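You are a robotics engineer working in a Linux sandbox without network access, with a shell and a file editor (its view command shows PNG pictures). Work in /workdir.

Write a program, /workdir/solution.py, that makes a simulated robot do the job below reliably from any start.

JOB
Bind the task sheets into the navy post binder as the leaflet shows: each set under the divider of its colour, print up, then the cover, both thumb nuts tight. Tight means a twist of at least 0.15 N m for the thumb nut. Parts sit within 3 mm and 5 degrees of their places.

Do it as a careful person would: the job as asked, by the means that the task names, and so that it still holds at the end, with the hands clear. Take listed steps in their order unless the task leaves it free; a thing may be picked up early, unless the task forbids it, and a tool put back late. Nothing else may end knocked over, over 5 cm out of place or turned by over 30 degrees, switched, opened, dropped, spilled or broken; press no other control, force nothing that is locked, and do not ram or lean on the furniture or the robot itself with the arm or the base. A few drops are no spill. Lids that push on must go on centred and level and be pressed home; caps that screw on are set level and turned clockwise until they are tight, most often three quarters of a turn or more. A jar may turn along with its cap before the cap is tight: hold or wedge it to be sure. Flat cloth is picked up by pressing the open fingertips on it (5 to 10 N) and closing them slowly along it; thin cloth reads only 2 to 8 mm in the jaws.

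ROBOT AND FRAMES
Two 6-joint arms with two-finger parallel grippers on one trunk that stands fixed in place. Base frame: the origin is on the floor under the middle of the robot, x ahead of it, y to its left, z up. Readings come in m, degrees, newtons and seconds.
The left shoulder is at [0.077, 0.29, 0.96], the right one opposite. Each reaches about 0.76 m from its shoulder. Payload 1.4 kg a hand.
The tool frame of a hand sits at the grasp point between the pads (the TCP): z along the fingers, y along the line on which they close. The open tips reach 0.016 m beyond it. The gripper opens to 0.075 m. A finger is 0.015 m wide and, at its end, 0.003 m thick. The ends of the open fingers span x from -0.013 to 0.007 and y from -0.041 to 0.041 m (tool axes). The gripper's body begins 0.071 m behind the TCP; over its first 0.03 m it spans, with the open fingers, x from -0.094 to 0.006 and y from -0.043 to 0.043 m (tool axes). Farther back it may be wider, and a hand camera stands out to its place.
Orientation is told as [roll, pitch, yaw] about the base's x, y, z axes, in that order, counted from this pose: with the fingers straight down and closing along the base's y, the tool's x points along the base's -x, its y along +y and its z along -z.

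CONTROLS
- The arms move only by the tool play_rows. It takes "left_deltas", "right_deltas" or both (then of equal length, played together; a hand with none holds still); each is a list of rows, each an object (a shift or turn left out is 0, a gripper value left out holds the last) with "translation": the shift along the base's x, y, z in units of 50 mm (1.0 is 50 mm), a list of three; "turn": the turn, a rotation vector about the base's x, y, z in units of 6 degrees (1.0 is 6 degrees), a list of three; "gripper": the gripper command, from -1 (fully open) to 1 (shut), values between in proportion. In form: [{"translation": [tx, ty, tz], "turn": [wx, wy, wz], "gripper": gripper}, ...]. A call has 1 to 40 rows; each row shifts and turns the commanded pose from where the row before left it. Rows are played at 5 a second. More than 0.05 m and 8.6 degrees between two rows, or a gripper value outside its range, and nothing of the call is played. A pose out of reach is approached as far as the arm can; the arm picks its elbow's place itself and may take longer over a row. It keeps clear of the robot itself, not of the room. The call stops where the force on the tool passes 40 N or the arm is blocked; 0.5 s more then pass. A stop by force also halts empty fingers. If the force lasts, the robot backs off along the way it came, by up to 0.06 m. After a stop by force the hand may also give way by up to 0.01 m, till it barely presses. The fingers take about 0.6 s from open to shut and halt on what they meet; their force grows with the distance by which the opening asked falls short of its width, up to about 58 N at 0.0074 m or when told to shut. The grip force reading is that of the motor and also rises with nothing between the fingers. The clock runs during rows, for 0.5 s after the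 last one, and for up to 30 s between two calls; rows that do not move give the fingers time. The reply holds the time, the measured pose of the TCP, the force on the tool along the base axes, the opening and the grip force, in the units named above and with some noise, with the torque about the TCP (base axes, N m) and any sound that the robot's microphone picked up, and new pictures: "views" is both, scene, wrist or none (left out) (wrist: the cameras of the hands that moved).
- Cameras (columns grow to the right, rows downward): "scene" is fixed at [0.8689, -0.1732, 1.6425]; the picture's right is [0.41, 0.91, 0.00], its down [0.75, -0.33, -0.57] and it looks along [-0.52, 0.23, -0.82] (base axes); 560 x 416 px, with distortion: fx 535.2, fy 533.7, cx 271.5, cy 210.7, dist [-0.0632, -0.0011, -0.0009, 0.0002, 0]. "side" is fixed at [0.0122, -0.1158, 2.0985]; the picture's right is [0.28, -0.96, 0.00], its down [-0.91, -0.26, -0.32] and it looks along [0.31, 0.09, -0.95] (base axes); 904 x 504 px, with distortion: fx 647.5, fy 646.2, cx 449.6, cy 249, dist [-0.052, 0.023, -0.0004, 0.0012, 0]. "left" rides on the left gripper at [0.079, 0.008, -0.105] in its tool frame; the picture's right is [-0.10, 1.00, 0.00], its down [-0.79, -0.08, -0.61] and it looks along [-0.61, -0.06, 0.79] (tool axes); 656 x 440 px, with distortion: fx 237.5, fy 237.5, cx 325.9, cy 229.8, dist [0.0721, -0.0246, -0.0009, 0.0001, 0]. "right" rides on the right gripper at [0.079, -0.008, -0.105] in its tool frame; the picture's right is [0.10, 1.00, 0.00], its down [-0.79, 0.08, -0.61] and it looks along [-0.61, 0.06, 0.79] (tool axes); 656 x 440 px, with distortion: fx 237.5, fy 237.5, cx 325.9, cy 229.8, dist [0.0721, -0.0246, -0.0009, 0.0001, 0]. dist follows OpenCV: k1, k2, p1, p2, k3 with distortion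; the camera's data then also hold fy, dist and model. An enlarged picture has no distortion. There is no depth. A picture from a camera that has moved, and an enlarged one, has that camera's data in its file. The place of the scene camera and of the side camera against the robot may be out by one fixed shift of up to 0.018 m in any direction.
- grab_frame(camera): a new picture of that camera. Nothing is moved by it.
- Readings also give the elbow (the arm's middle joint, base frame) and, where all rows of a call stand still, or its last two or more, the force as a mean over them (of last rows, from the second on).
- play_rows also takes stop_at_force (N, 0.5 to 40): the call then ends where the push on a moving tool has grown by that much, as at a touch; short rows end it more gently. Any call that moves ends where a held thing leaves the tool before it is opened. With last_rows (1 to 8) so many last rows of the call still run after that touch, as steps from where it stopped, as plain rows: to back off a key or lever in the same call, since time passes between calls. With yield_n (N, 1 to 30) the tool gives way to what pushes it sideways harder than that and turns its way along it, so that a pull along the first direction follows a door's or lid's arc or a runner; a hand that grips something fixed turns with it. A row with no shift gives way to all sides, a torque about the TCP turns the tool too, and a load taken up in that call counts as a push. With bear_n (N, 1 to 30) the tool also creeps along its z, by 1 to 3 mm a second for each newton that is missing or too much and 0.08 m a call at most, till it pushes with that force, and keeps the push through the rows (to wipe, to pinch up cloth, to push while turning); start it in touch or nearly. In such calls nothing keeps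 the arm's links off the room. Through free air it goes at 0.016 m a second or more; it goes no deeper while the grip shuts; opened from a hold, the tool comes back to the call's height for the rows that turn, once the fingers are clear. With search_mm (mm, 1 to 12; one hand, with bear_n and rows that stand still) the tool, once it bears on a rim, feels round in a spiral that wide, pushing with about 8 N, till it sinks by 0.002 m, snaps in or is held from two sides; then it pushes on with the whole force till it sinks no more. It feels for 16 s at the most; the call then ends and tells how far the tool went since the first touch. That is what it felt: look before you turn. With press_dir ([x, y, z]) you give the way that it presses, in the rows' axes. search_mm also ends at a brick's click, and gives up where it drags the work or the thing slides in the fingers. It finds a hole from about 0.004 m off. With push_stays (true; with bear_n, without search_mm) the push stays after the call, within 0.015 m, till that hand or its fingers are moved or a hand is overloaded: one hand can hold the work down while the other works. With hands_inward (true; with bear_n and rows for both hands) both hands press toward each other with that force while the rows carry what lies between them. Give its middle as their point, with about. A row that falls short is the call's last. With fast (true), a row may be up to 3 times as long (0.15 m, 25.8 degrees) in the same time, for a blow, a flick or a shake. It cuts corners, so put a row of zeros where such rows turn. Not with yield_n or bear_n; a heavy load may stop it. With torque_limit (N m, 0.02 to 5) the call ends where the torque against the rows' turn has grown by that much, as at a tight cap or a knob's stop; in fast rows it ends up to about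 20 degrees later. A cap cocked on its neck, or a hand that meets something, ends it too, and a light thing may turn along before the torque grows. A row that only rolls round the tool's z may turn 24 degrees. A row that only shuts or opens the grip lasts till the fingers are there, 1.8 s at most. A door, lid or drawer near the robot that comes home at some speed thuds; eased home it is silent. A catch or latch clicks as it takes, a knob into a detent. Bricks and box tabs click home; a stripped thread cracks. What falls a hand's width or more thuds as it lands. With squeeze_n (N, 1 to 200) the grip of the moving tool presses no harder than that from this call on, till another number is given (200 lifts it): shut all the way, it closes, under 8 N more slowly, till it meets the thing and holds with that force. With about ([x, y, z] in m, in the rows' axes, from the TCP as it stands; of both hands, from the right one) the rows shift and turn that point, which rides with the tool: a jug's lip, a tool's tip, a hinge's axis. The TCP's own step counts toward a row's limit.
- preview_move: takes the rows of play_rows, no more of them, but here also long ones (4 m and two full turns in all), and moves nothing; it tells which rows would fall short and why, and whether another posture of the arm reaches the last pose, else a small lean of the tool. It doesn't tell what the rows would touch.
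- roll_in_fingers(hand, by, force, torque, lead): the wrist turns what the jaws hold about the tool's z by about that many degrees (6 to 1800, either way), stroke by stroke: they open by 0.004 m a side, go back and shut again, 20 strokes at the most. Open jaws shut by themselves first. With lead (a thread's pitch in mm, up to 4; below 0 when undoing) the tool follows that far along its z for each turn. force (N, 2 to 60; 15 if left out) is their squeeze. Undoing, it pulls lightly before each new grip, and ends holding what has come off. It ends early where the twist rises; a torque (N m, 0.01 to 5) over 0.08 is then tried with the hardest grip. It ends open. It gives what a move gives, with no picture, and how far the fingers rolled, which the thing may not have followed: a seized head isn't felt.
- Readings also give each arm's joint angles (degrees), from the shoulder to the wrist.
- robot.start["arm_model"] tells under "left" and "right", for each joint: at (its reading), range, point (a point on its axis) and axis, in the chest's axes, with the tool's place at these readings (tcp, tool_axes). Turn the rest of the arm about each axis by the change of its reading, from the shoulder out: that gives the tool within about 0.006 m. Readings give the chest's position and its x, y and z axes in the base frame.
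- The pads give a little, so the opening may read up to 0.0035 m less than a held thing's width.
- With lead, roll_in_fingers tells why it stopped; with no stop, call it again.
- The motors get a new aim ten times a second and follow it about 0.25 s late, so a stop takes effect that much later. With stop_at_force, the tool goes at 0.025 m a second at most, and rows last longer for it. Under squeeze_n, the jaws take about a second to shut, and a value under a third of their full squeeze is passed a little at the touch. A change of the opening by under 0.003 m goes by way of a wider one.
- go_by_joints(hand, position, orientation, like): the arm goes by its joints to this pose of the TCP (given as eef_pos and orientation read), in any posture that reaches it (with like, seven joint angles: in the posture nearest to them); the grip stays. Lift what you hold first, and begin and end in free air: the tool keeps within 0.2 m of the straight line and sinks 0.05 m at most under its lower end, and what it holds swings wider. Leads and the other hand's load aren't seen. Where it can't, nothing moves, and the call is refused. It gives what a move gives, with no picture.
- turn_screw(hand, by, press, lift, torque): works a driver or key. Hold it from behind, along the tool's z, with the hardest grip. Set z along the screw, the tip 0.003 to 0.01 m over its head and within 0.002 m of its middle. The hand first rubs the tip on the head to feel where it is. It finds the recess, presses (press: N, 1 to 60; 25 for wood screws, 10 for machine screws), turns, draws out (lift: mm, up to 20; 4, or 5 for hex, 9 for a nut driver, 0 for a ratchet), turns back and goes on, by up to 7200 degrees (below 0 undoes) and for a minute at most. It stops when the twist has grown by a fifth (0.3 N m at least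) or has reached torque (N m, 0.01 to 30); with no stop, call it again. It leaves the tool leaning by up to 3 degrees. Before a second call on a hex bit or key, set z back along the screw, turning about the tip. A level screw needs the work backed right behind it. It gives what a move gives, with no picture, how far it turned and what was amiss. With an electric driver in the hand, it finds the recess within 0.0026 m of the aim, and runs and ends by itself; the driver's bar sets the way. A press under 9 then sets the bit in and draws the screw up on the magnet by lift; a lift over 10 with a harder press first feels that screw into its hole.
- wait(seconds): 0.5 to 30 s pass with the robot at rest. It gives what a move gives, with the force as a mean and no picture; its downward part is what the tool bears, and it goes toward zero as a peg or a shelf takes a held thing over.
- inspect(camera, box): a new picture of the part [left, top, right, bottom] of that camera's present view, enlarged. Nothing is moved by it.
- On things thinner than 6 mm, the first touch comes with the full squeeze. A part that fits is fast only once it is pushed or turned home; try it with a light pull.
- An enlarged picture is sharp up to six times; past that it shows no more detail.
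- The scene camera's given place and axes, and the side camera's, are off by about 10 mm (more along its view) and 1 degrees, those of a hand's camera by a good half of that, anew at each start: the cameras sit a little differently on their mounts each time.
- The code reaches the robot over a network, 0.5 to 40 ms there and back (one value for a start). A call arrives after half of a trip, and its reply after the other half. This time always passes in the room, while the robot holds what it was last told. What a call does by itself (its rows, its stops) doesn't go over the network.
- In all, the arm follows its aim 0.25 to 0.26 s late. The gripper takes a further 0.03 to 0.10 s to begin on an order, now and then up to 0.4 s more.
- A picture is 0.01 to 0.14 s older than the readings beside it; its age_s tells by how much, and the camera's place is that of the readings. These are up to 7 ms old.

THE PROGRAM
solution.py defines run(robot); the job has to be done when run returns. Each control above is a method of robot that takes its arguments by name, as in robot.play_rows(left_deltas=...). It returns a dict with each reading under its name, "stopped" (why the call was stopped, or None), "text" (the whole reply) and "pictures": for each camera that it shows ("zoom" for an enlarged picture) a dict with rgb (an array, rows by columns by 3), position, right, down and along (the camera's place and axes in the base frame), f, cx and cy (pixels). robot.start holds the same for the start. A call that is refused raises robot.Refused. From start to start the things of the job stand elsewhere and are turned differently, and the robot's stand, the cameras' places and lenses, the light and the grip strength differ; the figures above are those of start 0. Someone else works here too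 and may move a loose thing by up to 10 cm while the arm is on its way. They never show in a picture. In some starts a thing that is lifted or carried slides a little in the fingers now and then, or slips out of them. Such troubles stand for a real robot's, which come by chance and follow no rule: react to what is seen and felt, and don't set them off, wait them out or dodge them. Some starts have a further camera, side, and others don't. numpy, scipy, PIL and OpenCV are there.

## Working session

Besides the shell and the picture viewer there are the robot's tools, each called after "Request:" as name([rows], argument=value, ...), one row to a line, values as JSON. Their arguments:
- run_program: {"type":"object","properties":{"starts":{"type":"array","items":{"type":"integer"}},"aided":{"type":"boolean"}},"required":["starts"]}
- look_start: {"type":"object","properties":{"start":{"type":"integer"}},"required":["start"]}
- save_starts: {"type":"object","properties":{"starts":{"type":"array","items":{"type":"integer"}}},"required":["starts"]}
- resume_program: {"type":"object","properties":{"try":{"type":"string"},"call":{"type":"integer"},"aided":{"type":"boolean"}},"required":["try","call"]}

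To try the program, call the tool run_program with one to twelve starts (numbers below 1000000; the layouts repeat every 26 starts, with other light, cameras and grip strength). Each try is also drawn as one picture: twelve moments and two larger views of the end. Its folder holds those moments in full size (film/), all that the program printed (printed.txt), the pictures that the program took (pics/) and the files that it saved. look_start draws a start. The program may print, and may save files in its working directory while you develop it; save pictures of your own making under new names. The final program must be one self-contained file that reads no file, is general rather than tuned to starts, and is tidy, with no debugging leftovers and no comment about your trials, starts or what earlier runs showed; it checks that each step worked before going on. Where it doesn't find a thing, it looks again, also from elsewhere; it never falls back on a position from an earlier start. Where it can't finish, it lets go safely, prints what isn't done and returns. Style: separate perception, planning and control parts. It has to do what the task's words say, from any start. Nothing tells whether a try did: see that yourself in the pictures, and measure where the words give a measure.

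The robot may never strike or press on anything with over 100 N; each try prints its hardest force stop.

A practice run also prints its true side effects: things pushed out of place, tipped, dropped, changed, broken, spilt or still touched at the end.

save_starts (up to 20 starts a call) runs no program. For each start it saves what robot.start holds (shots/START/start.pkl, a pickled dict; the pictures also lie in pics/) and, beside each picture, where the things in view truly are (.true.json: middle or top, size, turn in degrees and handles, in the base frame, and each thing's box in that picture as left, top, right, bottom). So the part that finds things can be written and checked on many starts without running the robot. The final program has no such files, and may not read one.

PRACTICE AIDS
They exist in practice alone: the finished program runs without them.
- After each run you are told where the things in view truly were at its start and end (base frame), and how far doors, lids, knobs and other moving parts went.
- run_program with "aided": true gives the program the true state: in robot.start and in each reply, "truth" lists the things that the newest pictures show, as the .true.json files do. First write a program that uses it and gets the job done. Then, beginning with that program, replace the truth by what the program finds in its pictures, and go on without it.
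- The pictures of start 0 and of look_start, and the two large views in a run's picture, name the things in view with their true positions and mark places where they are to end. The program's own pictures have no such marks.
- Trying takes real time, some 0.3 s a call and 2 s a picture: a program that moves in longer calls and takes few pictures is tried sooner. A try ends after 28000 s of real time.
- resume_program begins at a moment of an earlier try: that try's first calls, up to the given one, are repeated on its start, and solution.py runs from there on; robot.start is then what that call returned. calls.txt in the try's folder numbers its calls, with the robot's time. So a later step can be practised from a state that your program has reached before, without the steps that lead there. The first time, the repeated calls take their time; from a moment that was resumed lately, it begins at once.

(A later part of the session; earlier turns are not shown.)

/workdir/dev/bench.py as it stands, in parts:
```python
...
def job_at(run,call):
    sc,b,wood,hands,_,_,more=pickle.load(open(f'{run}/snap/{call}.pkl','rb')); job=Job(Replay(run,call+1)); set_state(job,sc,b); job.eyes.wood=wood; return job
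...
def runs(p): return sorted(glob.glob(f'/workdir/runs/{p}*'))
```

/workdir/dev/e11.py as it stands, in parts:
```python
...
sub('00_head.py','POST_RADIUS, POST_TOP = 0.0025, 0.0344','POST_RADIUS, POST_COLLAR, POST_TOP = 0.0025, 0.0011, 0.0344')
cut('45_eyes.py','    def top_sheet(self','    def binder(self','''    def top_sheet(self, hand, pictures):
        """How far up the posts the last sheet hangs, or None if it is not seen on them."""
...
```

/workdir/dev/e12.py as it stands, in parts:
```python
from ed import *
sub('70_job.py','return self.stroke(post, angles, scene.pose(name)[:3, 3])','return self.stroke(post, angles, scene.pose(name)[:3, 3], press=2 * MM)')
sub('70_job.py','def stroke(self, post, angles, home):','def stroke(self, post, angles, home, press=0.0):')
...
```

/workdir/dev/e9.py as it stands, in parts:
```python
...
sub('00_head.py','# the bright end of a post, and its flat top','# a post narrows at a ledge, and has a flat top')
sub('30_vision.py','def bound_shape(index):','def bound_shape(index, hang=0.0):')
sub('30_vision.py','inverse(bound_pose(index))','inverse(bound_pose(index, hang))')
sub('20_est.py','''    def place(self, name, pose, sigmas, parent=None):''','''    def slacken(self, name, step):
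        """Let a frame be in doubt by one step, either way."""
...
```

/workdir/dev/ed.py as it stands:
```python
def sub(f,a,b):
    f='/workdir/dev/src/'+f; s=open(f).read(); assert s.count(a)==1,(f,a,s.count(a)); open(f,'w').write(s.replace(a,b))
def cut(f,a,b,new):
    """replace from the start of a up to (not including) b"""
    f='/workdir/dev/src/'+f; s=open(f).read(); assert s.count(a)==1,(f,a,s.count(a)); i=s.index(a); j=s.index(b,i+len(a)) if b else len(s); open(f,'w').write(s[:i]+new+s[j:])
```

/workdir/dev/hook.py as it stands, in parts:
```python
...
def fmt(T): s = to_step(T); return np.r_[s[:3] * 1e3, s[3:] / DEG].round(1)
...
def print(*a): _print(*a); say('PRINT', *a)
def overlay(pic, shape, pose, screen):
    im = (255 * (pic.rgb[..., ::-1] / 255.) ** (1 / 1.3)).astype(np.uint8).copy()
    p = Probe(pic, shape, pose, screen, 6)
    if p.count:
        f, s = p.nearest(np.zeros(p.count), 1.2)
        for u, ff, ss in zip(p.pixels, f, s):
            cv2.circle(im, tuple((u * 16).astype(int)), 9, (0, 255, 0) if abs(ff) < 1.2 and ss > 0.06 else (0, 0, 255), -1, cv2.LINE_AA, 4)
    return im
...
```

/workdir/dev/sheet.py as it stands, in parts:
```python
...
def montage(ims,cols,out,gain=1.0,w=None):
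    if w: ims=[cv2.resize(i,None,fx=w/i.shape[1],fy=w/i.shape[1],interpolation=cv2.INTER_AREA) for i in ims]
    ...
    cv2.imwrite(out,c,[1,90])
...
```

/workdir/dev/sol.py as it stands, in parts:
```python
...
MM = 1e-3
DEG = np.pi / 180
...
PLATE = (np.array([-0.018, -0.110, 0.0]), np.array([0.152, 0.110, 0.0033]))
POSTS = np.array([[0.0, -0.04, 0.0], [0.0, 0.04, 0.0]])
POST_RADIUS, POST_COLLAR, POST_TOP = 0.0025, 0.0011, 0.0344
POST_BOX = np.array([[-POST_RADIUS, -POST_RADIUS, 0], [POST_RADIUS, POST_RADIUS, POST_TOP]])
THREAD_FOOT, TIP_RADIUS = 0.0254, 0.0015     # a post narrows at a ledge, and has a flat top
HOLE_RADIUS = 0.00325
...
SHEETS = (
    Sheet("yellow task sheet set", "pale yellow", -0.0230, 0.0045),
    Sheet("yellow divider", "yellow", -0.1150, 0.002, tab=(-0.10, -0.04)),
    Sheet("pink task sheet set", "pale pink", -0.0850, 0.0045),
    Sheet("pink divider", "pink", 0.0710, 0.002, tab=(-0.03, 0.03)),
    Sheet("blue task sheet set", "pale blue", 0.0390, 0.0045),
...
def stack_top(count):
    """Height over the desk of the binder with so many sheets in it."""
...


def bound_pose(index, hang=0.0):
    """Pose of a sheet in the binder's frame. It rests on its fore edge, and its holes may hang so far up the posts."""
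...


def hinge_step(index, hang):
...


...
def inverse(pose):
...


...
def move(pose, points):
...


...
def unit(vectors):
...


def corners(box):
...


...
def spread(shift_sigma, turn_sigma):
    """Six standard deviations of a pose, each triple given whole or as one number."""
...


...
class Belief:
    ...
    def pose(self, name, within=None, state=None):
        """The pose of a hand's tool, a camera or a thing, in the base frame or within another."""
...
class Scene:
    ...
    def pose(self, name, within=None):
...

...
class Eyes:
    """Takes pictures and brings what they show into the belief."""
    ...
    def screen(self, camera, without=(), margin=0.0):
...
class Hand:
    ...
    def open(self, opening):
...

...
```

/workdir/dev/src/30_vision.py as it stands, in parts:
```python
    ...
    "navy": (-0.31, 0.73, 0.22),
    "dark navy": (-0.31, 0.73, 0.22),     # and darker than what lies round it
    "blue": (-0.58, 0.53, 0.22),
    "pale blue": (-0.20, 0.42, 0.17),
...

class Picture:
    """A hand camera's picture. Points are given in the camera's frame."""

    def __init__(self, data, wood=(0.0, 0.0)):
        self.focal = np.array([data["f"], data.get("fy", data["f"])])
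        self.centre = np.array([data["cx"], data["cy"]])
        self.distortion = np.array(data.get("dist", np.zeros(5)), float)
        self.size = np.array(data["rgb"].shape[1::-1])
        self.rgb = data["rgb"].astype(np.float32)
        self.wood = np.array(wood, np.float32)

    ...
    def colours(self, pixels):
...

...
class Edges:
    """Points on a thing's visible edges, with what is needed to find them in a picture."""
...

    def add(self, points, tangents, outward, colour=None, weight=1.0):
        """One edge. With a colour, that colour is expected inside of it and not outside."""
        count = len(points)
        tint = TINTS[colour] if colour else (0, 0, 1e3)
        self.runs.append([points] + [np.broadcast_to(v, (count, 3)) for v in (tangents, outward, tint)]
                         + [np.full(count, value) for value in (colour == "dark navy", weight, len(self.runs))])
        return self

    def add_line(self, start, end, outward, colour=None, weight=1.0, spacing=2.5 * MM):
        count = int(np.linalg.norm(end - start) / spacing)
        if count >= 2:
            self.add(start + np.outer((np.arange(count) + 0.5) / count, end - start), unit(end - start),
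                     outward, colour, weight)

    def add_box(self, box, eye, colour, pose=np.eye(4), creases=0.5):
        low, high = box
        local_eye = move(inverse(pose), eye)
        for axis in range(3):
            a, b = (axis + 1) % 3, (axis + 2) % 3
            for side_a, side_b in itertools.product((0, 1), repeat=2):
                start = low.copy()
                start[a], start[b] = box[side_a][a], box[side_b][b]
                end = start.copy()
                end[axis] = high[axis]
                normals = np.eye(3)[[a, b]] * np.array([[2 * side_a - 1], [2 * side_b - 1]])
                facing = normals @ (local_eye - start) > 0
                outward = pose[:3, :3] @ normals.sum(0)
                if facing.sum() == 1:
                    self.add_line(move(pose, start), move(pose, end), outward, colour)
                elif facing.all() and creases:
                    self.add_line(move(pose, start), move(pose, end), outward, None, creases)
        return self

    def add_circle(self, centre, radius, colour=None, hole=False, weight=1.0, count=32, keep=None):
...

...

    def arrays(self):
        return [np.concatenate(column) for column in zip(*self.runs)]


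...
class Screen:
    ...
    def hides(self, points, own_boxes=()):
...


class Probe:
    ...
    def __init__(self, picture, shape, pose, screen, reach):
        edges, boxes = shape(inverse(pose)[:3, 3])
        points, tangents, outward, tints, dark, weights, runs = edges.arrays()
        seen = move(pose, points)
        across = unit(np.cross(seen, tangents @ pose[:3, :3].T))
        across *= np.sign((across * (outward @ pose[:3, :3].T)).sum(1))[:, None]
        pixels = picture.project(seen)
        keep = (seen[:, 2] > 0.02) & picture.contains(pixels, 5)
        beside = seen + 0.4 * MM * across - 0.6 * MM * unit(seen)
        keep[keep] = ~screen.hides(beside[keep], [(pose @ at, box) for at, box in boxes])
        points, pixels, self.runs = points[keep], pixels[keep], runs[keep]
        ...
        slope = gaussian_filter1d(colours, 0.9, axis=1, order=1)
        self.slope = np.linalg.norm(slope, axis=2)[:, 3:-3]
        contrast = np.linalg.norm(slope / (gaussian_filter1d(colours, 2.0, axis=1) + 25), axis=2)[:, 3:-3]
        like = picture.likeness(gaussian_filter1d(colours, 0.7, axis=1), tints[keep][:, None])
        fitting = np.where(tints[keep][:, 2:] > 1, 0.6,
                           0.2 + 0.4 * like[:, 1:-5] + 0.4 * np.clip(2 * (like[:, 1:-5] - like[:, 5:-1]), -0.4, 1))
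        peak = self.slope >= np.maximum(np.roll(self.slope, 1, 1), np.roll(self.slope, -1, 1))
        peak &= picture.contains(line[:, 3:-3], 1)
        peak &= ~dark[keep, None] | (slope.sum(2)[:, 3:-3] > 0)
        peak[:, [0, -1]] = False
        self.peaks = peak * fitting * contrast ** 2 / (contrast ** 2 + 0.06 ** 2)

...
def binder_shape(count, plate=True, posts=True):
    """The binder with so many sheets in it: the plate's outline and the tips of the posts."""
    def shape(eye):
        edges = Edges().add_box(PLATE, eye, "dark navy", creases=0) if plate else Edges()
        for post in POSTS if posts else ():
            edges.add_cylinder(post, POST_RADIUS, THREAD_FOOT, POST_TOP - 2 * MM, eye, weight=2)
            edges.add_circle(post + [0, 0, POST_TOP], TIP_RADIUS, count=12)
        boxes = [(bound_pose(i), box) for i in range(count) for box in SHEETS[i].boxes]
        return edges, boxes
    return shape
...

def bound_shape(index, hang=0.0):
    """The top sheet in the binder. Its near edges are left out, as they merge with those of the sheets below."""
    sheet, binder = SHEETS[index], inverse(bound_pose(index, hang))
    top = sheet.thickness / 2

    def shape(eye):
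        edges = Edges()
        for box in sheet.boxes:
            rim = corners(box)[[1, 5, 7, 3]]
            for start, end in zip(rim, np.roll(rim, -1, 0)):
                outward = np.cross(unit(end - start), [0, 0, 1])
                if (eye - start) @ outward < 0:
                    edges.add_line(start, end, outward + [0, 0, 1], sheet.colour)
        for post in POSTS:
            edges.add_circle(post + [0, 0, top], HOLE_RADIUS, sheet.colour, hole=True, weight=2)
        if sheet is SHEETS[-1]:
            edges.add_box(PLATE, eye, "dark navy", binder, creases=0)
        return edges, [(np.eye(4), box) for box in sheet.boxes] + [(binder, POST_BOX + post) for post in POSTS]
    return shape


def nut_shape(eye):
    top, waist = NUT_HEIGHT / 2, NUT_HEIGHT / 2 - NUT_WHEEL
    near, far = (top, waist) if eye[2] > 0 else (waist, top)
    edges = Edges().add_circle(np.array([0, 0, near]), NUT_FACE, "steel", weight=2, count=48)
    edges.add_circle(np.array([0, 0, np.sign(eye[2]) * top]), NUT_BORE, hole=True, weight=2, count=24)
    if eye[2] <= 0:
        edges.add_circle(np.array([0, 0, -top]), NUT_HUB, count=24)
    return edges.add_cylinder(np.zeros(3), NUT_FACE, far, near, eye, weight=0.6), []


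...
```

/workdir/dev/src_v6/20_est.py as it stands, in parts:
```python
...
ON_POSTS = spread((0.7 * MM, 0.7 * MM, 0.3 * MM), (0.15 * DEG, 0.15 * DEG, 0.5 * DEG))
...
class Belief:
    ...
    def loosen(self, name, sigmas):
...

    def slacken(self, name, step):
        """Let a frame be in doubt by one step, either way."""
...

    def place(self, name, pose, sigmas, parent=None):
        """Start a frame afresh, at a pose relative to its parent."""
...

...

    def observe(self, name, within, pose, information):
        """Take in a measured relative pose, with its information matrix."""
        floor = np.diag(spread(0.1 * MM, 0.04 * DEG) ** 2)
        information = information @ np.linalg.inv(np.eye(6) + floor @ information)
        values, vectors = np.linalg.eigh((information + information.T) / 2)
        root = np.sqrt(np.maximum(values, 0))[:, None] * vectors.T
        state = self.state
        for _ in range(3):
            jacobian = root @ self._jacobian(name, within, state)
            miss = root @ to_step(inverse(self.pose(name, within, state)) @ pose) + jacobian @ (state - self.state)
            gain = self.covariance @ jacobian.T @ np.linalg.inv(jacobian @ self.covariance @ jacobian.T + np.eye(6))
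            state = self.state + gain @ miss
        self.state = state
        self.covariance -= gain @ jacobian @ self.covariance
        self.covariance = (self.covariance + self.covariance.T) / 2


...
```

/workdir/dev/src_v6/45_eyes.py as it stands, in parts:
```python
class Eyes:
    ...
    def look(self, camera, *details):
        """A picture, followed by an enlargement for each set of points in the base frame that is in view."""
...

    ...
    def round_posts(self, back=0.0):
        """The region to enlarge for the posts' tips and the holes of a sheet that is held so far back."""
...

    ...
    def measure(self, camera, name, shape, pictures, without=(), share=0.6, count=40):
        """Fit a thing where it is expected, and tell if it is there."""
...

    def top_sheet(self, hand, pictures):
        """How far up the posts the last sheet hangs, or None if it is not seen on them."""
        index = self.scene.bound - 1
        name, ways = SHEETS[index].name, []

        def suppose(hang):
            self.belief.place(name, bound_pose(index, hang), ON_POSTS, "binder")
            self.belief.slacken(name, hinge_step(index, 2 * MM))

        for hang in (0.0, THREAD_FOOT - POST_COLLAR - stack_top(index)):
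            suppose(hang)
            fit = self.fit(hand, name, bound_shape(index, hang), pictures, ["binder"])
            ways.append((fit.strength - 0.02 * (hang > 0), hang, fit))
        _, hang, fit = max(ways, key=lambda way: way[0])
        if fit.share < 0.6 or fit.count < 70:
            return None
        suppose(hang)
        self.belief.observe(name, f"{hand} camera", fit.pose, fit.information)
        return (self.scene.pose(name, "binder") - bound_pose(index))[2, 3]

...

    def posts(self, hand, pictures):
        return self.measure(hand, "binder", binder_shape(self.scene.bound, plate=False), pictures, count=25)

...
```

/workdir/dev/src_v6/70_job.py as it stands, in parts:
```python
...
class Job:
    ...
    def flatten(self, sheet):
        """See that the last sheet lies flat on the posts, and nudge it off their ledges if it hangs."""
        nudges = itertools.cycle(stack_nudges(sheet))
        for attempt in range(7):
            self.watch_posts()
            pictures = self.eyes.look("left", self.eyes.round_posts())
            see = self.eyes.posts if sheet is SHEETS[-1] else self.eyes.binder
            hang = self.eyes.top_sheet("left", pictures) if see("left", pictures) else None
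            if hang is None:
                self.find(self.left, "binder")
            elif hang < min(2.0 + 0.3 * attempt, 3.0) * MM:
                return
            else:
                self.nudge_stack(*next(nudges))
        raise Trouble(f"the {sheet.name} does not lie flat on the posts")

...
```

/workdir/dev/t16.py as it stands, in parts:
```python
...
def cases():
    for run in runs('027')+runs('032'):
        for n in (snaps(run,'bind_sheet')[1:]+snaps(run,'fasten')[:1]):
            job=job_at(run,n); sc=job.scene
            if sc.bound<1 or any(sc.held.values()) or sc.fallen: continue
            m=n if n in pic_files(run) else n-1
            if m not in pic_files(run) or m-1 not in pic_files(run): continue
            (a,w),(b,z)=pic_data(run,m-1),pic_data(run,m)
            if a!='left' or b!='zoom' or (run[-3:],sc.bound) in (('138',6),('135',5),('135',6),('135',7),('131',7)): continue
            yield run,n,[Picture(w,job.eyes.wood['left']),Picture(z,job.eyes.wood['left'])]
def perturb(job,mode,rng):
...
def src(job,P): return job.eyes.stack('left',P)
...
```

```bash
cd /workdir/dev; export OMP_NUM_THREADS=1 OPENBLAS_NUM_THREADS=1; cat > t17.py <<'EOF'
from t16 import *
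want={tuple(a.split(':')[:2]):a.split(':')[2] for a in sys.argv[2:]}; tiles=[]
for k,(run,n,P) in enumerate(cases()):
    mode=want.get((run[-3:],str(n)))
    if not mode: continue
    job=job_at(run,n); sc=job.scene; perturb(job,mode,np.random.default_rng(k))
    def fit(camera,name,shape,pictures,without=()):
        f=Eyes.fit(job.eyes,camera,name,shape,pictures,without); print(run[-3:],name,round(f.share,2),round(f.strength,2),f.count,fmt(inverse(sc.pose(name,'left camera'))@f.pose))
        tiles.extend(overlay(p,shape,f.pose,job.eyes.screen(camera,(name,*without))) for p in pictures); return f
    job.eyes.fit=fit; print(globals()[sys.argv[1]](job,P))
montage(tiles,4,'/workdir/out/a.jpg',1,430)
EOF
python3 t16.py new 1 > /tmp/n1 & python3 t17.py new 144:198:A 132:202:B; wait; cat /tmp/n1
```

```text
132 blue task sheet set 0.79 0.77 356 [-0.29 -4.23  3.96 -1.73  0.31 -4.84]
132 blue task sheet set 0.74 0.73 371 [-0.29 -4.26 -4.06 -1.41 -2.98 -4.89]
132 binder 0.79 0.78 368 [ 2.92  0.61 -0.37 -0.28  0.85  0.36]
0.002003271447701717
144 blue task sheet set 0.9 0.9 355 [ 0.18 -0.49  6.47  0.25  2.64  0.31]
144 blue task sheet set 0.88 0.88 365 [ 0.03 -0.48 -1.48  0.24 -0.72  0.34]
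144 binder 0.87 0.85 389 [-0.9   3.62 -0.08  0.04  0.03  0.06]
0.006273532548688877
129 254 6 B lat 1.1 z 3.0 hang 2.7
130 197 5 A lat 0.0 z 0.2 hang 1.9
130 197 5 B lat 1.1 z 1.0 hang 7.6
130 305 7 B lat 0.6 z 3.2 hang -1.0
131 271 6 A lat 0.0 z 0.1 hang 3.3
131 271 6 B lat 0.1 z 0.4 hang 3.5
145 276 7 B lat 1.4 z 3.7 hang 2.7
146 223 6 A lat 0.7 z 0.0 hang None
146 223 6 B lat 1.1 z 1.2 hang None
A 76 none 1 median [0.02 0.04 0.24] p95 [0.3  0.09 0.76]
B 76 none 1 median [0.04 0.25 0.32] p95 [0.8  1.12 1.71]
```

View /workdir/out/a.jpg

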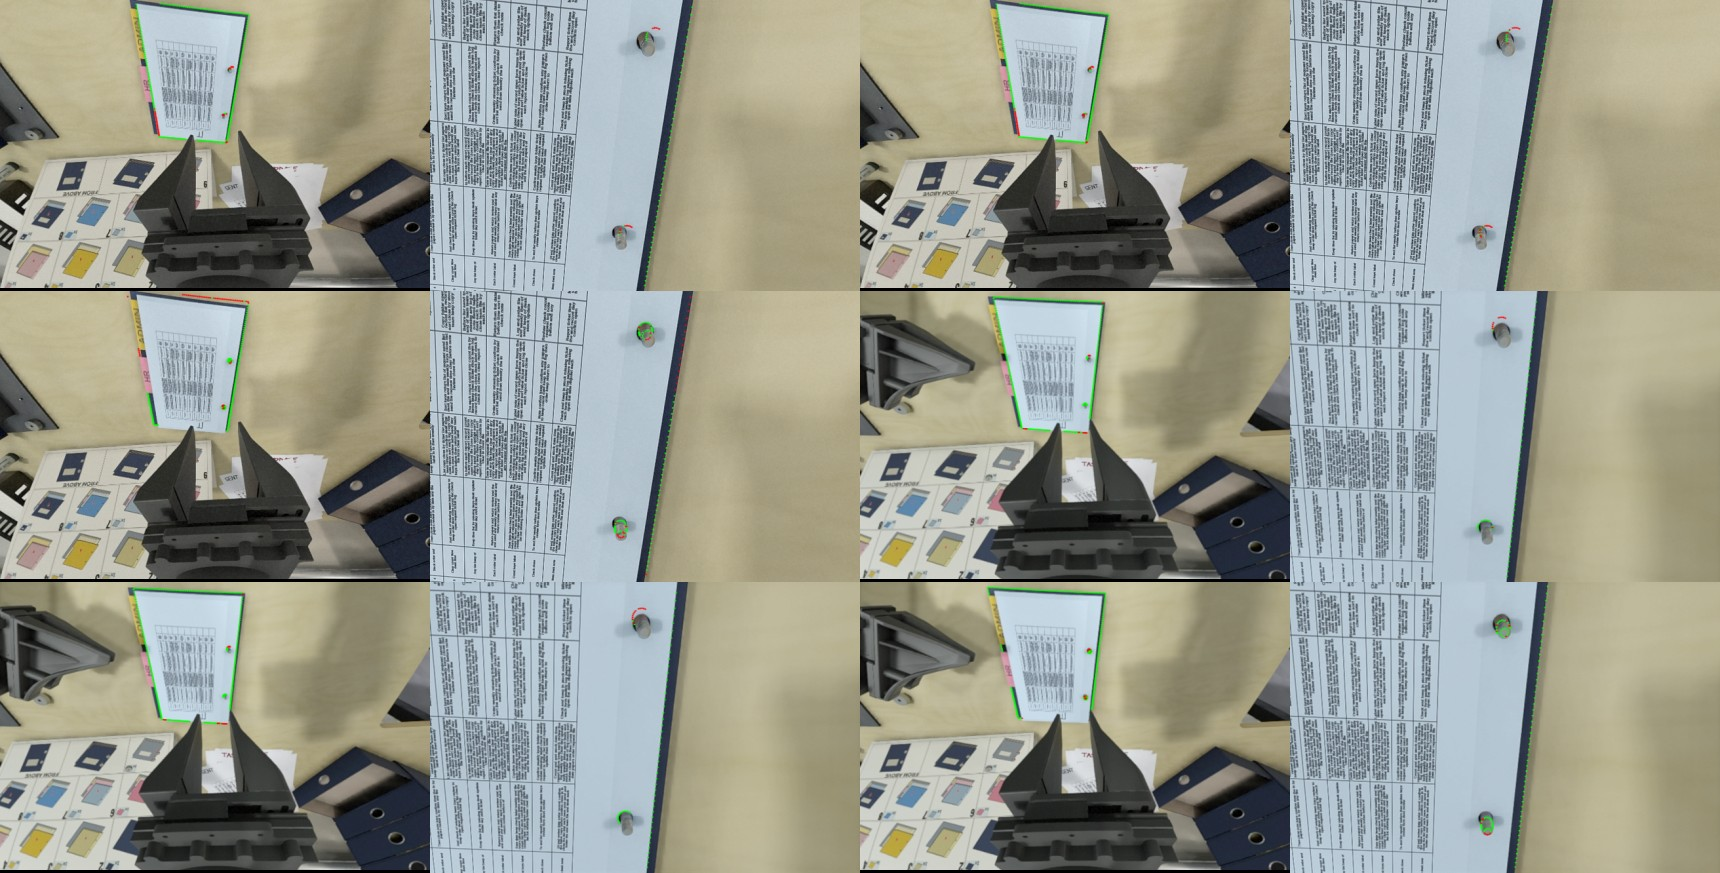

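```bash
cd /workdir/dev; export OMP_NUM_THREADS=1 OPENBLAS_NUM_THREADS=1; python3 - <<'EOF'
from ed import *
sub('30_vision.py','''    def arrays(self):''','''    def add_top_sheet(self, sheet, eye, pose=np.eye(4), holes=2.0):
        """The holes and the far edges of a sheet on a stack; its near edges merge with those of the sheets below."""
        for box in sheet.boxes:
            rim = move(pose, corners(box)[[1, 5, 7, 3]])
            for start, end in zip(rim, np.roll(rim, -1, 0)):
                outward = np.cross(unit(end - start), [0, 0, 1])
                if (eye - start) @ outward < 0:
                    self.add_line(start, end, outward + [0, 0, 1], sheet.colour)
        for hole in move(pose, POSTS + [0, 0, sheet.thickness / 2]):
            self.add_circle(hole, HOLE_RADIUS, sheet.colour, hole=True, weight=holes)
        return self

    def arrays(self):''')
cut('30_vision.py','def bound_shape(index','def nut_shape','''def stack_shape(count, top):
    """The binder together with its top sheet, which has that pose in it."""
    def shape(eye):
        edges, boxes = binder_shape(count - 1)(eye)
        sheet = SHEETS[count - 1]
        return edges.add_top_sheet(sheet, eye, top, holes=1), boxes + [(top, box) for box in sheet.boxes]
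    return shape


def bound_shape(sheet, pose):
    """The top sheet, which has that pose in the binder; the cover goes with the plate, which it all but hides."""
    def shape(eye):
        edges = Edges().add_top_sheet(sheet, eye)
        if sheet is SHEETS[-1]:
            edges.add_box(PLATE, eye, "dark navy", inverse(pose), creases=0)
        return edges, [(np.eye(4), box) for box in sheet.boxes] + [(inverse(pose), POST_BOX + post) for post in POSTS]
    return shape


''')
cut('45_eyes.py','    def top_sheet(self','    def posts(self','''    def stack(self, hand, pictures, tops):
        """Measure the binder roughly, with its top sheet. Returns the pose of that sheet, of some given, that fits best."""
        fits = [self.fit(hand, "binder", stack_shape(self.scene.bound, top), pictures) for top in tops]
        best = int(np.argmax([fit.strength - 0.015 * i for i, fit in enumerate(fits)]))
        if fits[best].share < 0.55 or fits[best].count < 80:
            return None
        self.belief.observe("binder", f"{hand} camera", fits[best].pose, fits[best].information, spread(1 * MM, 0.4 * DEG))
        return tops[best]

    def top_sheet(self, hand, pictures):
        """How far up the posts the last sheet hangs, or None if it is not seen on them."""
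        index = self.scene.bound - 1
        sheet, ledge = SHEETS[index], THREAD_FOOT - POST_COLLAR - stack_top(index)
        top = self.stack(hand, pictures, [bound_pose(index, hang) for hang in (0, ledge / 2, ledge)])
        if top is None or not self.measure(hand, "binder", binder_shape(index + 1), pictures, count=40):
            return None
        self.belief.place(sheet.name, top, ON_POSTS, "binder")
        self.belief.slacken(sheet.name, hinge_step(index, 2 * MM))
        if not self.measure(hand, sheet.name, bound_shape(sheet, top), pictures, ["binder"], count=70):
            return None
        return (self.scene.pose(sheet.name, "binder") - bound_pose(index))[2, 3]

    def binder(self, hand, pictures, posts=True):
        """Measure the binder; once the cover hides its plate, by way of the cover, which may hang a little."""
        count, cover = self.scene.bound, SHEETS[-1]
        if count == len(SHEETS):
            self.belief.loosen(cover.name, spread((0.2 * MM, 0.2 * MM, 0), (0, 0, 0.1 * DEG)))
            self.belief.slacken(cover.name, hinge_step(count - 1, 0.5 * MM))
            return self.measure(hand, cover.name, bound_shape(cover, bound_pose(count - 1)), pictures, ["binder"], count=70)
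        if count and posts and self.stack(hand, pictures, [bound_pose(count - 1)]) is None:
            return False
        return self.measure(hand, "binder", binder_shape(count, posts=posts), pictures, count=80)

''')
sub('20_est.py','''    def observe(self, name, within, pose, information):
        """Take in a measured relative pose, with its information matrix."""
        floor = np.diag(spread(0.1 * MM, 0.04 * DEG) ** 2)
        information = information @ np.linalg.inv(np.eye(6) + floor @ information)''','''    def observe(self, name, within, pose, information, floor=spread(0.1 * MM, 0.04 * DEG)):
        """Take in a measured relative pose, with its information matrix and its least standard deviations."""
        information = information @ np.linalg.inv(np.eye(6) + np.diag(floor ** 2) @ information)''')
sub('70_job.py','''            pictures = self.eyes.look("left", self.eyes.round_posts())
            see = self.eyes.posts if sheet is SHEETS[-1] else self.eyes.binder
            hang = self.eyes.top_sheet("left", pictures) if see("left", pictures) else None
''','''            hang = self.eyes.top_sheet("left", self.eyes.look("left", self.eyes.round_posts()))
''')
EOF
sed -i "s/def src(job,P): .*/def src(job,P): return job.eyes.top_sheet('left',P)/" t16.py; python3 build.py; time (python3 t16.py src 0 > /tmp/o0 & python3 t16.py src 1 > /tmp/n0; wait); cat /tmp/o0; echo; cat /tmp/n0
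```

```text
124 187 5 B lat 0.5 z 5.3 hang None
129 222 5 B lat 1.1 z 5.1 hang 4.7
130 256 6 A lat 0.0 z 0.2 hang 2.5
130 256 6 B lat 0.1 z 0.7 hang 2.8
137 272 7 A lat 0.0 z 0.0 hang 1.9
139 298 7 A lat 0.0 z 0.0 hang 2.0
139 298 7 B lat 0.1 z 0.2 hang 1.8
140 155 4 B lat 0.0 z 0.2 hang 10.5
145 185 4 B lat 0.2 z 0.4 hang 9.7
147 230 6 B lat 1.3 z 2.5 hang -2.3
A 76 none 0 median [0.02 0.03 0.25] p95 [0.07 0.1  0.87]
B 76 none 1 median [0.05 0.23 0.28] p95 [0.5  1.53 2.46]

129 254 6 B lat 1.4 z 4.1 hang 1.8
130 71 1 B lat 0.0 z 0.0 hang 6.9
130 197 5 A lat 0.0 z 0.1 hang 1.9
130 197 5 B lat 0.8 z 2.0 hang 3.1
130 305 7 B lat 0.6 z 2.6 hang -0.4
131 271 6 A lat 0.0 z 0.1 hang 3.3
131 271 6 B lat 0.1 z 0.4 hang 3.2
136 257 7 B lat 3.3 z 3.4 hang 3.7
139 269 6 B lat 1.3 z 3.8 hang 2.9
141 194 4 B lat 0.1 z 0.4 hang 10.1
144 230 6 B lat 1.6 z 3.6 hang 3.1
145 276 7 B lat 0.6 z 3.0 hang 2.3
146 223 6 A lat 0.7 z 0.0 hang None
146 223 6 B lat 0.7 z 2.6 hang None
A 76 none 1 median [0.02 0.03 0.23] p95 [0.29 0.12 0.82]
B 76 none 1 median [0.06 0.23 0.36] p95 [1.04 3.09 3.16]
real	3m50.337s
user	7m16.243s
sys	0m2.794s
```

```bash
cd /workdir/dev; export OMP_NUM_THREADS=1 OPENBLAS_NUM_THREADS=1; python3 - <<'EOF'
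from ed import *
sub('30_vision.py','''    "dark navy": (-0.31, 0.73, 0.22),     # and darker than what lies round it
''','')
sub('30_vision.py','''

class Picture:''','''
# How much brighter the outside of an edge may be than its inside, as a range of logarithms.
ANY_SHADE, DARK, NOT_DARK = (-9.0, 9.0), (0.0, 9.0), (-9.0, 0.6)


class Picture:''')
sub('30_vision.py','''    def add(self, points, tangents, outward, colour=None, weight=1.0):''','''    def add(self, points, tangents, outward, colour=None, weight=1.0, shade=ANY_SHADE):''')
sub('30_vision.py','''        self.runs.append([points] + [np.broadcast_to(v, (count, 3)) for v in (tangents, outward, tint)]
                         + [np.full(count, value) for value in (colour == "dark navy", weight, len(self.runs))])''','''        self.runs.append([points] + [np.broadcast_to(v, (count, 3)) for v in (tangents, outward, tint)]
                         + [np.broadcast_to(shade, (count, 2)), np.full(count, weight), np.full(count, len(self.runs))])''')
sub('30_vision.py','''    def add_line(self, start, end, outward, colour=None, weight=1.0, spacing=2.5 * MM):''','''    def add_line(self, start, end, outward, colour=None, weight=1.0, spacing=2.5 * MM, shade=ANY_SHADE):''')
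sub('30_vision.py','''                     outward, colour, weight)

    def add_box(self, box, eye, colour, pose=np.eye(4), creases=0.5):''','''                     outward, colour, weight, shade)

    def add_box(self, box, eye, colour, pose=np.eye(4), creases=0.5, shade=ANY_SHADE):''')
sub('30_vision.py','''move(pose, end), outward, colour)''','''move(pose, end), outward, colour, shade=shade)''')
sub('30_vision.py','''self.add_line(start, end, outward + [0, 0, 1], sheet.colour)''','''self.add_line(start, end, outward + [0, 0, 1], sheet.colour,
                                  shade=ANY_SHADE if sheet.colour == "navy" else NOT_DARK)''')
sub('30_vision.py','tints, dark, weights','tints, shades, weights')
sub('30_vision.py','''        peak &= ~dark[keep, None] | (slope.sum(2)[:, 3:-3] > 0)
''','''        shade = np.log((colours[:, 5:-1].sum(2) + 20) / (colours[:, 1:-5].sum(2) + 20))
        peak &= (shades[keep, :1] < shade) & (shade < shades[keep, 1:])
''')
sub('30_vision.py','"dark navy", creases=0)','"navy", creases=0, shade=DARK)')
sub('30_vision.py','"dark navy", inverse(pose), creases=0)','"navy", inverse(pose), creases=0, shade=DARK)')
EOF
cat >> t16.py <<'EOF'
EOF
python3 - <<'EOF'
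s=open('/workdir/dev/t16.py').read()
i=s.index('def old'); j=s.index('def src')
s=s[:i]+'''def sheet_first(self,hand,pictures):
    index = self.scene.bound - 1; sheet=SHEETS[index]
    name, ways = SHEETS[index].name, []
    def suppose(hang):
        self.belief.place(name, bound_pose(index, hang), ON_POSTS, "binder")
        self.belief.slacken(name, hinge_step(index, 2 * MM))
    for hang in (0.0, THREAD_FOOT - POST_COLLAR - stack_top(index)):
        suppose(hang)
        fit = self.fit(hand, name, bound_shape(sheet, bound_pose(index, hang)), pictures, ["binder"])
        ways.append((fit.strength - 0.02 * (hang > 0), hang, fit))
    _, hang, fit = max(ways, key=lambda way: way[0])
    if fit.share < 0.6 or fit.count < 70: return None
    suppose(hang)
    self.belief.observe(name, f"{hand} camera", fit.pose, fit.information)
    return (self.scene.pose(name, "binder") - bound_pose(index))[2, 3]
def plain(e,P): return e.measure('left','binder',binder_shape(e.scene.bound),P,count=40)
def old(job,P): return sheet_first(job.eyes,'left',P) if plain(job.eyes,P) else None
def new(job,P):
    e=job.eyes
    if sheet_first(e,'left',P) is None or not plain(e,P): return None
    i=job.scene.bound-1; return (job.scene.pose(SHEETS[i].name,'binder')-bound_pose(i))[2,3]
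'''+s[j:]
open('/workdir/dev/t16.py','w').write(s)
EOF
python3 build.py; time (python3 t16.py new 0 > /tmp/o0 & python3 t16.py new 1 > /tmp/n0; wait); cat /tmp/o0; echo; cat /tmp/n0; python3 t17.py new 146:223:A 131:271:A 130:256:A
```

```text
130 256 6 A lat 0.1 z 0.4 hang 2.7
130 256 6 B lat 0.4 z 0.6 hang 3.4
137 272 7 A lat 0.0 z 0.0 hang 1.9
139 298 7 A lat 0.0 z 0.0 hang 1.9
A 76 none 0 median [0.02 0.04 0.25] p95 [0.05 0.1  0.88]
B 76 none 0 median [0.05 0.22 0.29] p95 [0.28 0.78 0.98]

130 197 5 A lat 0.0 z 0.2 hang 1.9
130 197 5 B lat 0.8 z 1.6 hang 3.3
130 305 7 B lat 0.6 z 3.2 hang -1.0
131 271 6 A lat 0.0 z 0.1 hang 3.3
131 271 6 B lat 0.1 z 0.4 hang 3.5
145 276 7 B lat 0.9 z 2.9 hang 1.9
146 223 6 A lat 0.7 z 0.0 hang None
146 223 6 B lat 1.1 z 1.2 hang None
A 76 none 1 median [0.02 0.04 0.24] p95 [0.32 0.13 0.76]
B 76 none 1 median [0.04 0.25 0.3 ] p95 [0.65 0.94 0.93]
130 blue divider 0.97 0.95 397 [-2.56 -0.09  3.86 -1.3  -0.43 -0.76]
130 blue divider 0.97 0.96 399 [-2.6  -0.11  0.36 -1.3  -1.89 -0.77]
130 binder 0.79 0.79 366 [-0.67 -0.19 -0.3   0.15  0.05  0.  ]
0.002685379792236549
131 blue divider 0.96 0.95 355 [ 1.48  1.08  3.73 -0.6   1.29  0.76]
131 blue divider 0.96 0.95 353 [ 1.44  1.05  0.35 -0.59 -0.13  0.77]
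131 binder 0.78 0.78 308 [-0.17  0.16 -0.18 -0.02  0.01  0.46]
0.0032859512539852934
146 blue divider 0.98 0.97 352 [ 2.56 -4.02  0.1  -0.32  0.02  0.09]
146 blue divider 0.98 0.97 352 [ 2.61 -4.02 -3.32 -0.32 -1.45  0.08]
146 binder 0.59 0.59 348 [-0.05  0.67  0.08  0.    0.01  0.03]
None
real	1m54.301s
user	3m40.565s
sys	0m1.230s
```

View /workdir/out/a.jpg

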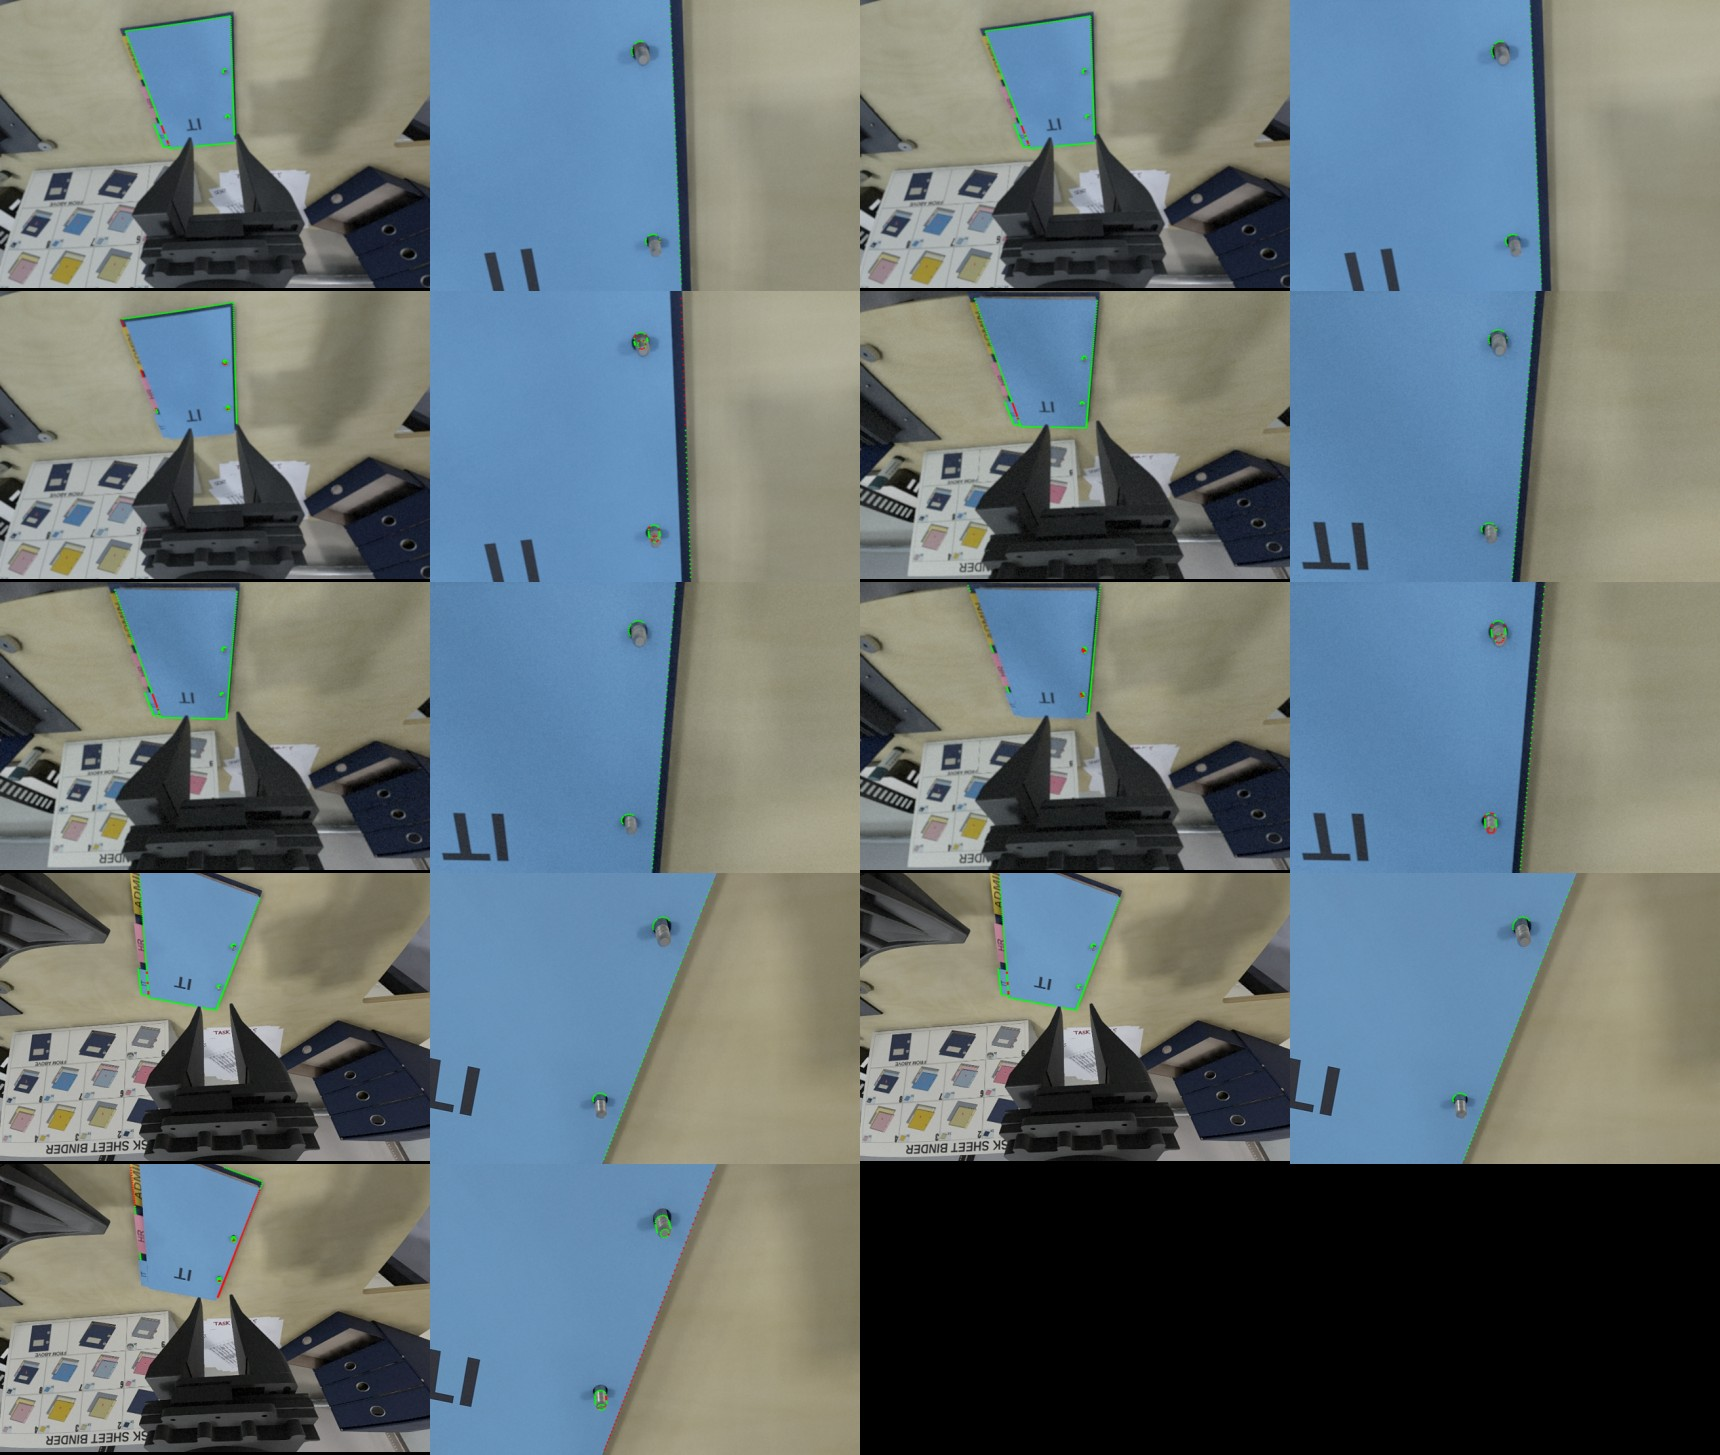

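```bash
cd /workdir/dev; export OMP_NUM_THREADS=1 OPENBLAS_NUM_THREADS=1; python3 - <<'EOF'
from ed import *
cut('30_vision.py','    def add_top_sheet(','    def arrays','')
cut('30_vision.py','def stack_shape(','def nut_shape','''def bound_shape(index, hang=0.0):
    """The top sheet in the binder. Its near edges are left out, as they merge with those of the sheets below."""
    sheet, binder = SHEETS[index], inverse(bound_pose(index, hang))
    cover = sheet is SHEETS[-1]

    def shape(eye):
        edges = Edges()
        for box in sheet.boxes:
            rim = corners(box)[[1, 5, 7, 3]]
            for start, end in zip(rim, np.roll(rim, -1, 0)):
                outward = np.cross(unit(end - start), [0, 0, 1])
                if (eye - start) @ outward < 0:
                    edges.add_line(start, end, outward + [0, 0, 1], sheet.colour, shade=ANY_SHADE if cover else NOT_DARK)
        for post in POSTS:
            edges.add_circle(post + [0, 0, sheet.thickness / 2], HOLE_RADIUS, sheet.colour, hole=True, weight=2)
        if cover:
            edges.add_box(PLATE, eye, "navy", binder, creases=0, shade=DARK)
        return edges, [(np.eye(4), box) for box in sheet.boxes] + [(binder, POST_BOX + post) for post in POSTS]
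    return shape


''')
sub('30_vision.py','''        boxes = [(bound_pose(i), box) for i in range(count) for box in SHEETS[i].boxes]
        return edges, boxes''','''        play = np.outer([-1, 1], [1.2 * MM, 1.2 * MM, 0])
        return edges, [(bound_pose(i), box + play) for i in range(count) for box in SHEETS[i].boxes]''')
cut('45_eyes.py','    def stack(self','    def posts(self','''    def top_sheet(self, hand, pictures):
        """How far up the posts the last sheet hangs, or None if it is not seen on them."""
        index = self.scene.bound - 1
        name, ways = SHEETS[index].name, []

        def suppose(hang):
            self.belief.place(name, bound_pose(index, hang), ON_POSTS, "binder")
            self.belief.slacken(name, hinge_step(index, 2 * MM))

        for hang in (THREAD_FOOT - POST_COLLAR - stack_top(index), 0.0):
            suppose(hang)
            fit = self.fit(hand, name, bound_shape(index, hang), pictures, ["binder"])
            ways.append((fit.strength - 0.02 * (hang > 0), hang, fit))
        _, hang, fit = max(ways, key=lambda way: way[0])
        if fit.share < 0.7 or fit.count < 70:
            return None
        suppose(hang)
        self.belief.observe(name, f"{hand} camera", fit.pose, fit.information)
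        if not self.measure(hand, "binder", binder_shape(index + 1), pictures, share=0.55):
            return None
        return (self.scene.pose(name, "binder") - bound_pose(index))[2, 3]

    def binder(self, hand, pictures, posts=True):
        """Measure the binder by way of its top sheet, then by its plate and posts unless the cover hides them."""
        index = self.scene.bound - 1
        if index >= 0:
            name, shape = SHEETS[index].name, bound_shape(index)
            self.belief.loosen(name, spread((0.2 * MM, 0.2 * MM, 0), (0, 0, 0.1 * DEG)))
            self.belief.slacken(name, hinge_step(index, 0.5 * MM))
            if index == len(SHEETS) - 1:
                return self.measure(hand, name, shape, pictures, ["binder"], count=70)
            self.measure(hand, name, shape, pictures, ["binder"], share=0.8, count=150)
        return self.measure(hand, "binder", binder_shape(index + 1, posts=posts), pictures, count=80)

''')
sub('20_est.py','''    def observe(self, name, within, pose, information, floor=spread(0.1 * MM, 0.04 * DEG)):
        """Take in a measured relative pose, with its information matrix and its least standard deviations."""
        information = information @ np.linalg.inv(np.eye(6) + np.diag(floor ** 2) @ information)''','''    def observe(self, name, within, pose, information):
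        """Take in a measured relative pose, with its information matrix."""
        floor = np.diag(spread(0.1 * MM, 0.04 * DEG) ** 2)
        information = information @ np.linalg.inv(np.eye(6) + floor @ information)''')
EOF
python3 - <<'EOF'
s=open('/workdir/dev/t16.py').read()
s=s.replace("def src(job,P)","def via(job,P):\n    i=job.scene.bound-1; job.belief.place(SHEETS[i].name,bound_pose(i),ON_POSTS,'binder'); return 0 if job.eyes.binder('left',P) else None\ndef src(job,P)")
s=s.replace("or (run[-3:],sc.bound) in (('138',6),('135',5),('135',6),('135',7),('131',7))","or (run[-3:],sc.bound) in (('138',6),)")
open('/workdir/dev/t16.py','w').write(s)
EOF
python3 build.py; time (python3 t16.py src 0 > /tmp/o0 & python3 t16.py src 1 > /tmp/n0; wait); cat /tmp/o0; echo; cat /tmp/n0; (python3 t16.py via 0 > /tmp/o0 & python3 t16.py via 1 > /tmp/n0; wait); cat /tmp/o0; echo; cat /tmp/n0
```

```text
130 256 6 A lat 0.1 z 0.4 hang 2.7
130 256 6 B lat 0.4 z 0.6 hang 3.4
131 301 7 A lat 0.1 z 0.2 hang 2.1
132 231 6 B lat 1.0 z 3.2 hang 2.2
135 103 1 B lat 0.1 z 0.5 hang 1.9
136 257 7 B lat 3.3 z 3.4 hang 3.7
141 255 6 B lat 1.2 z 2.1 hang 1.4
145 276 7 B lat 0.9 z 3.1 hang 2.0
147 261 7 B lat 1.9 z 4.7 hang 4.4
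A 77 none 0 median [0.01 0.04 0.25] p95 [0.07 0.13 0.76]
B 77 none 0 median [0.05 0.25 0.4 ] p95 [0.91 2.28 2.02]

129 254 6 B lat 1.1 z 2.9 hang 2.6
130 197 5 A lat 0.0 z 0.2 hang 1.9
130 197 5 B lat 0.8 z 1.6 hang 3.4
130 305 7 B lat 0.6 z 3.2 hang -1.0
131 271 6 A lat 0.0 z 0.2 hang 3.3
131 271 6 B lat 0.1 z 0.5 hang 3.3
137 272 7 A lat 0.0 z 0.0 hang 1.9
139 298 7 A lat 0.0 z 0.0 hang 1.9
A 76 none 0 median [0.01 0.03 0.26] p95 [0.08 0.11 1.29]
B 76 none 0 median [0.05 0.26 0.29] p95 [0.45 1.17 1.25]
124 245 7 A lat 1.3 z 0.1 hang 0.0
127 259 7 A lat 1.2 z 0.0 hang 0.0
129 287 7 A lat 1.4 z 0.0 hang 0.0
129 287 7 B lat 1.3 z 0.5 hang 0.0
131 301 7 A lat 1.2 z 0.2 hang 0.0
140 245 7 A lat 1.3 z 0.5 hang 0.0
140 245 7 B lat 1.3 z 0.4 hang 0.0
A 77 none 0 median [0.01 0.04 0.  ] p95 [1.21 0.15 0.  ]
B 77 none 0 median [0.04 0.21 0.  ] p95 [1.11 0.85 0.  ]

130 305 7 A lat 1.7 z 1.0 hang 0.0
130 305 7 B lat 2.0 z 2.0 hang 0.0
A 76 none 0 median [0.02 0.03 0.  ] p95 [0.74 0.13 0.  ]
B 76 none 0 median [0.05 0.24 0.  ] p95 [0.83 1.2  0.  ]
real	1m26.233s
user	2m49.728s
sys	0m1.048s
```

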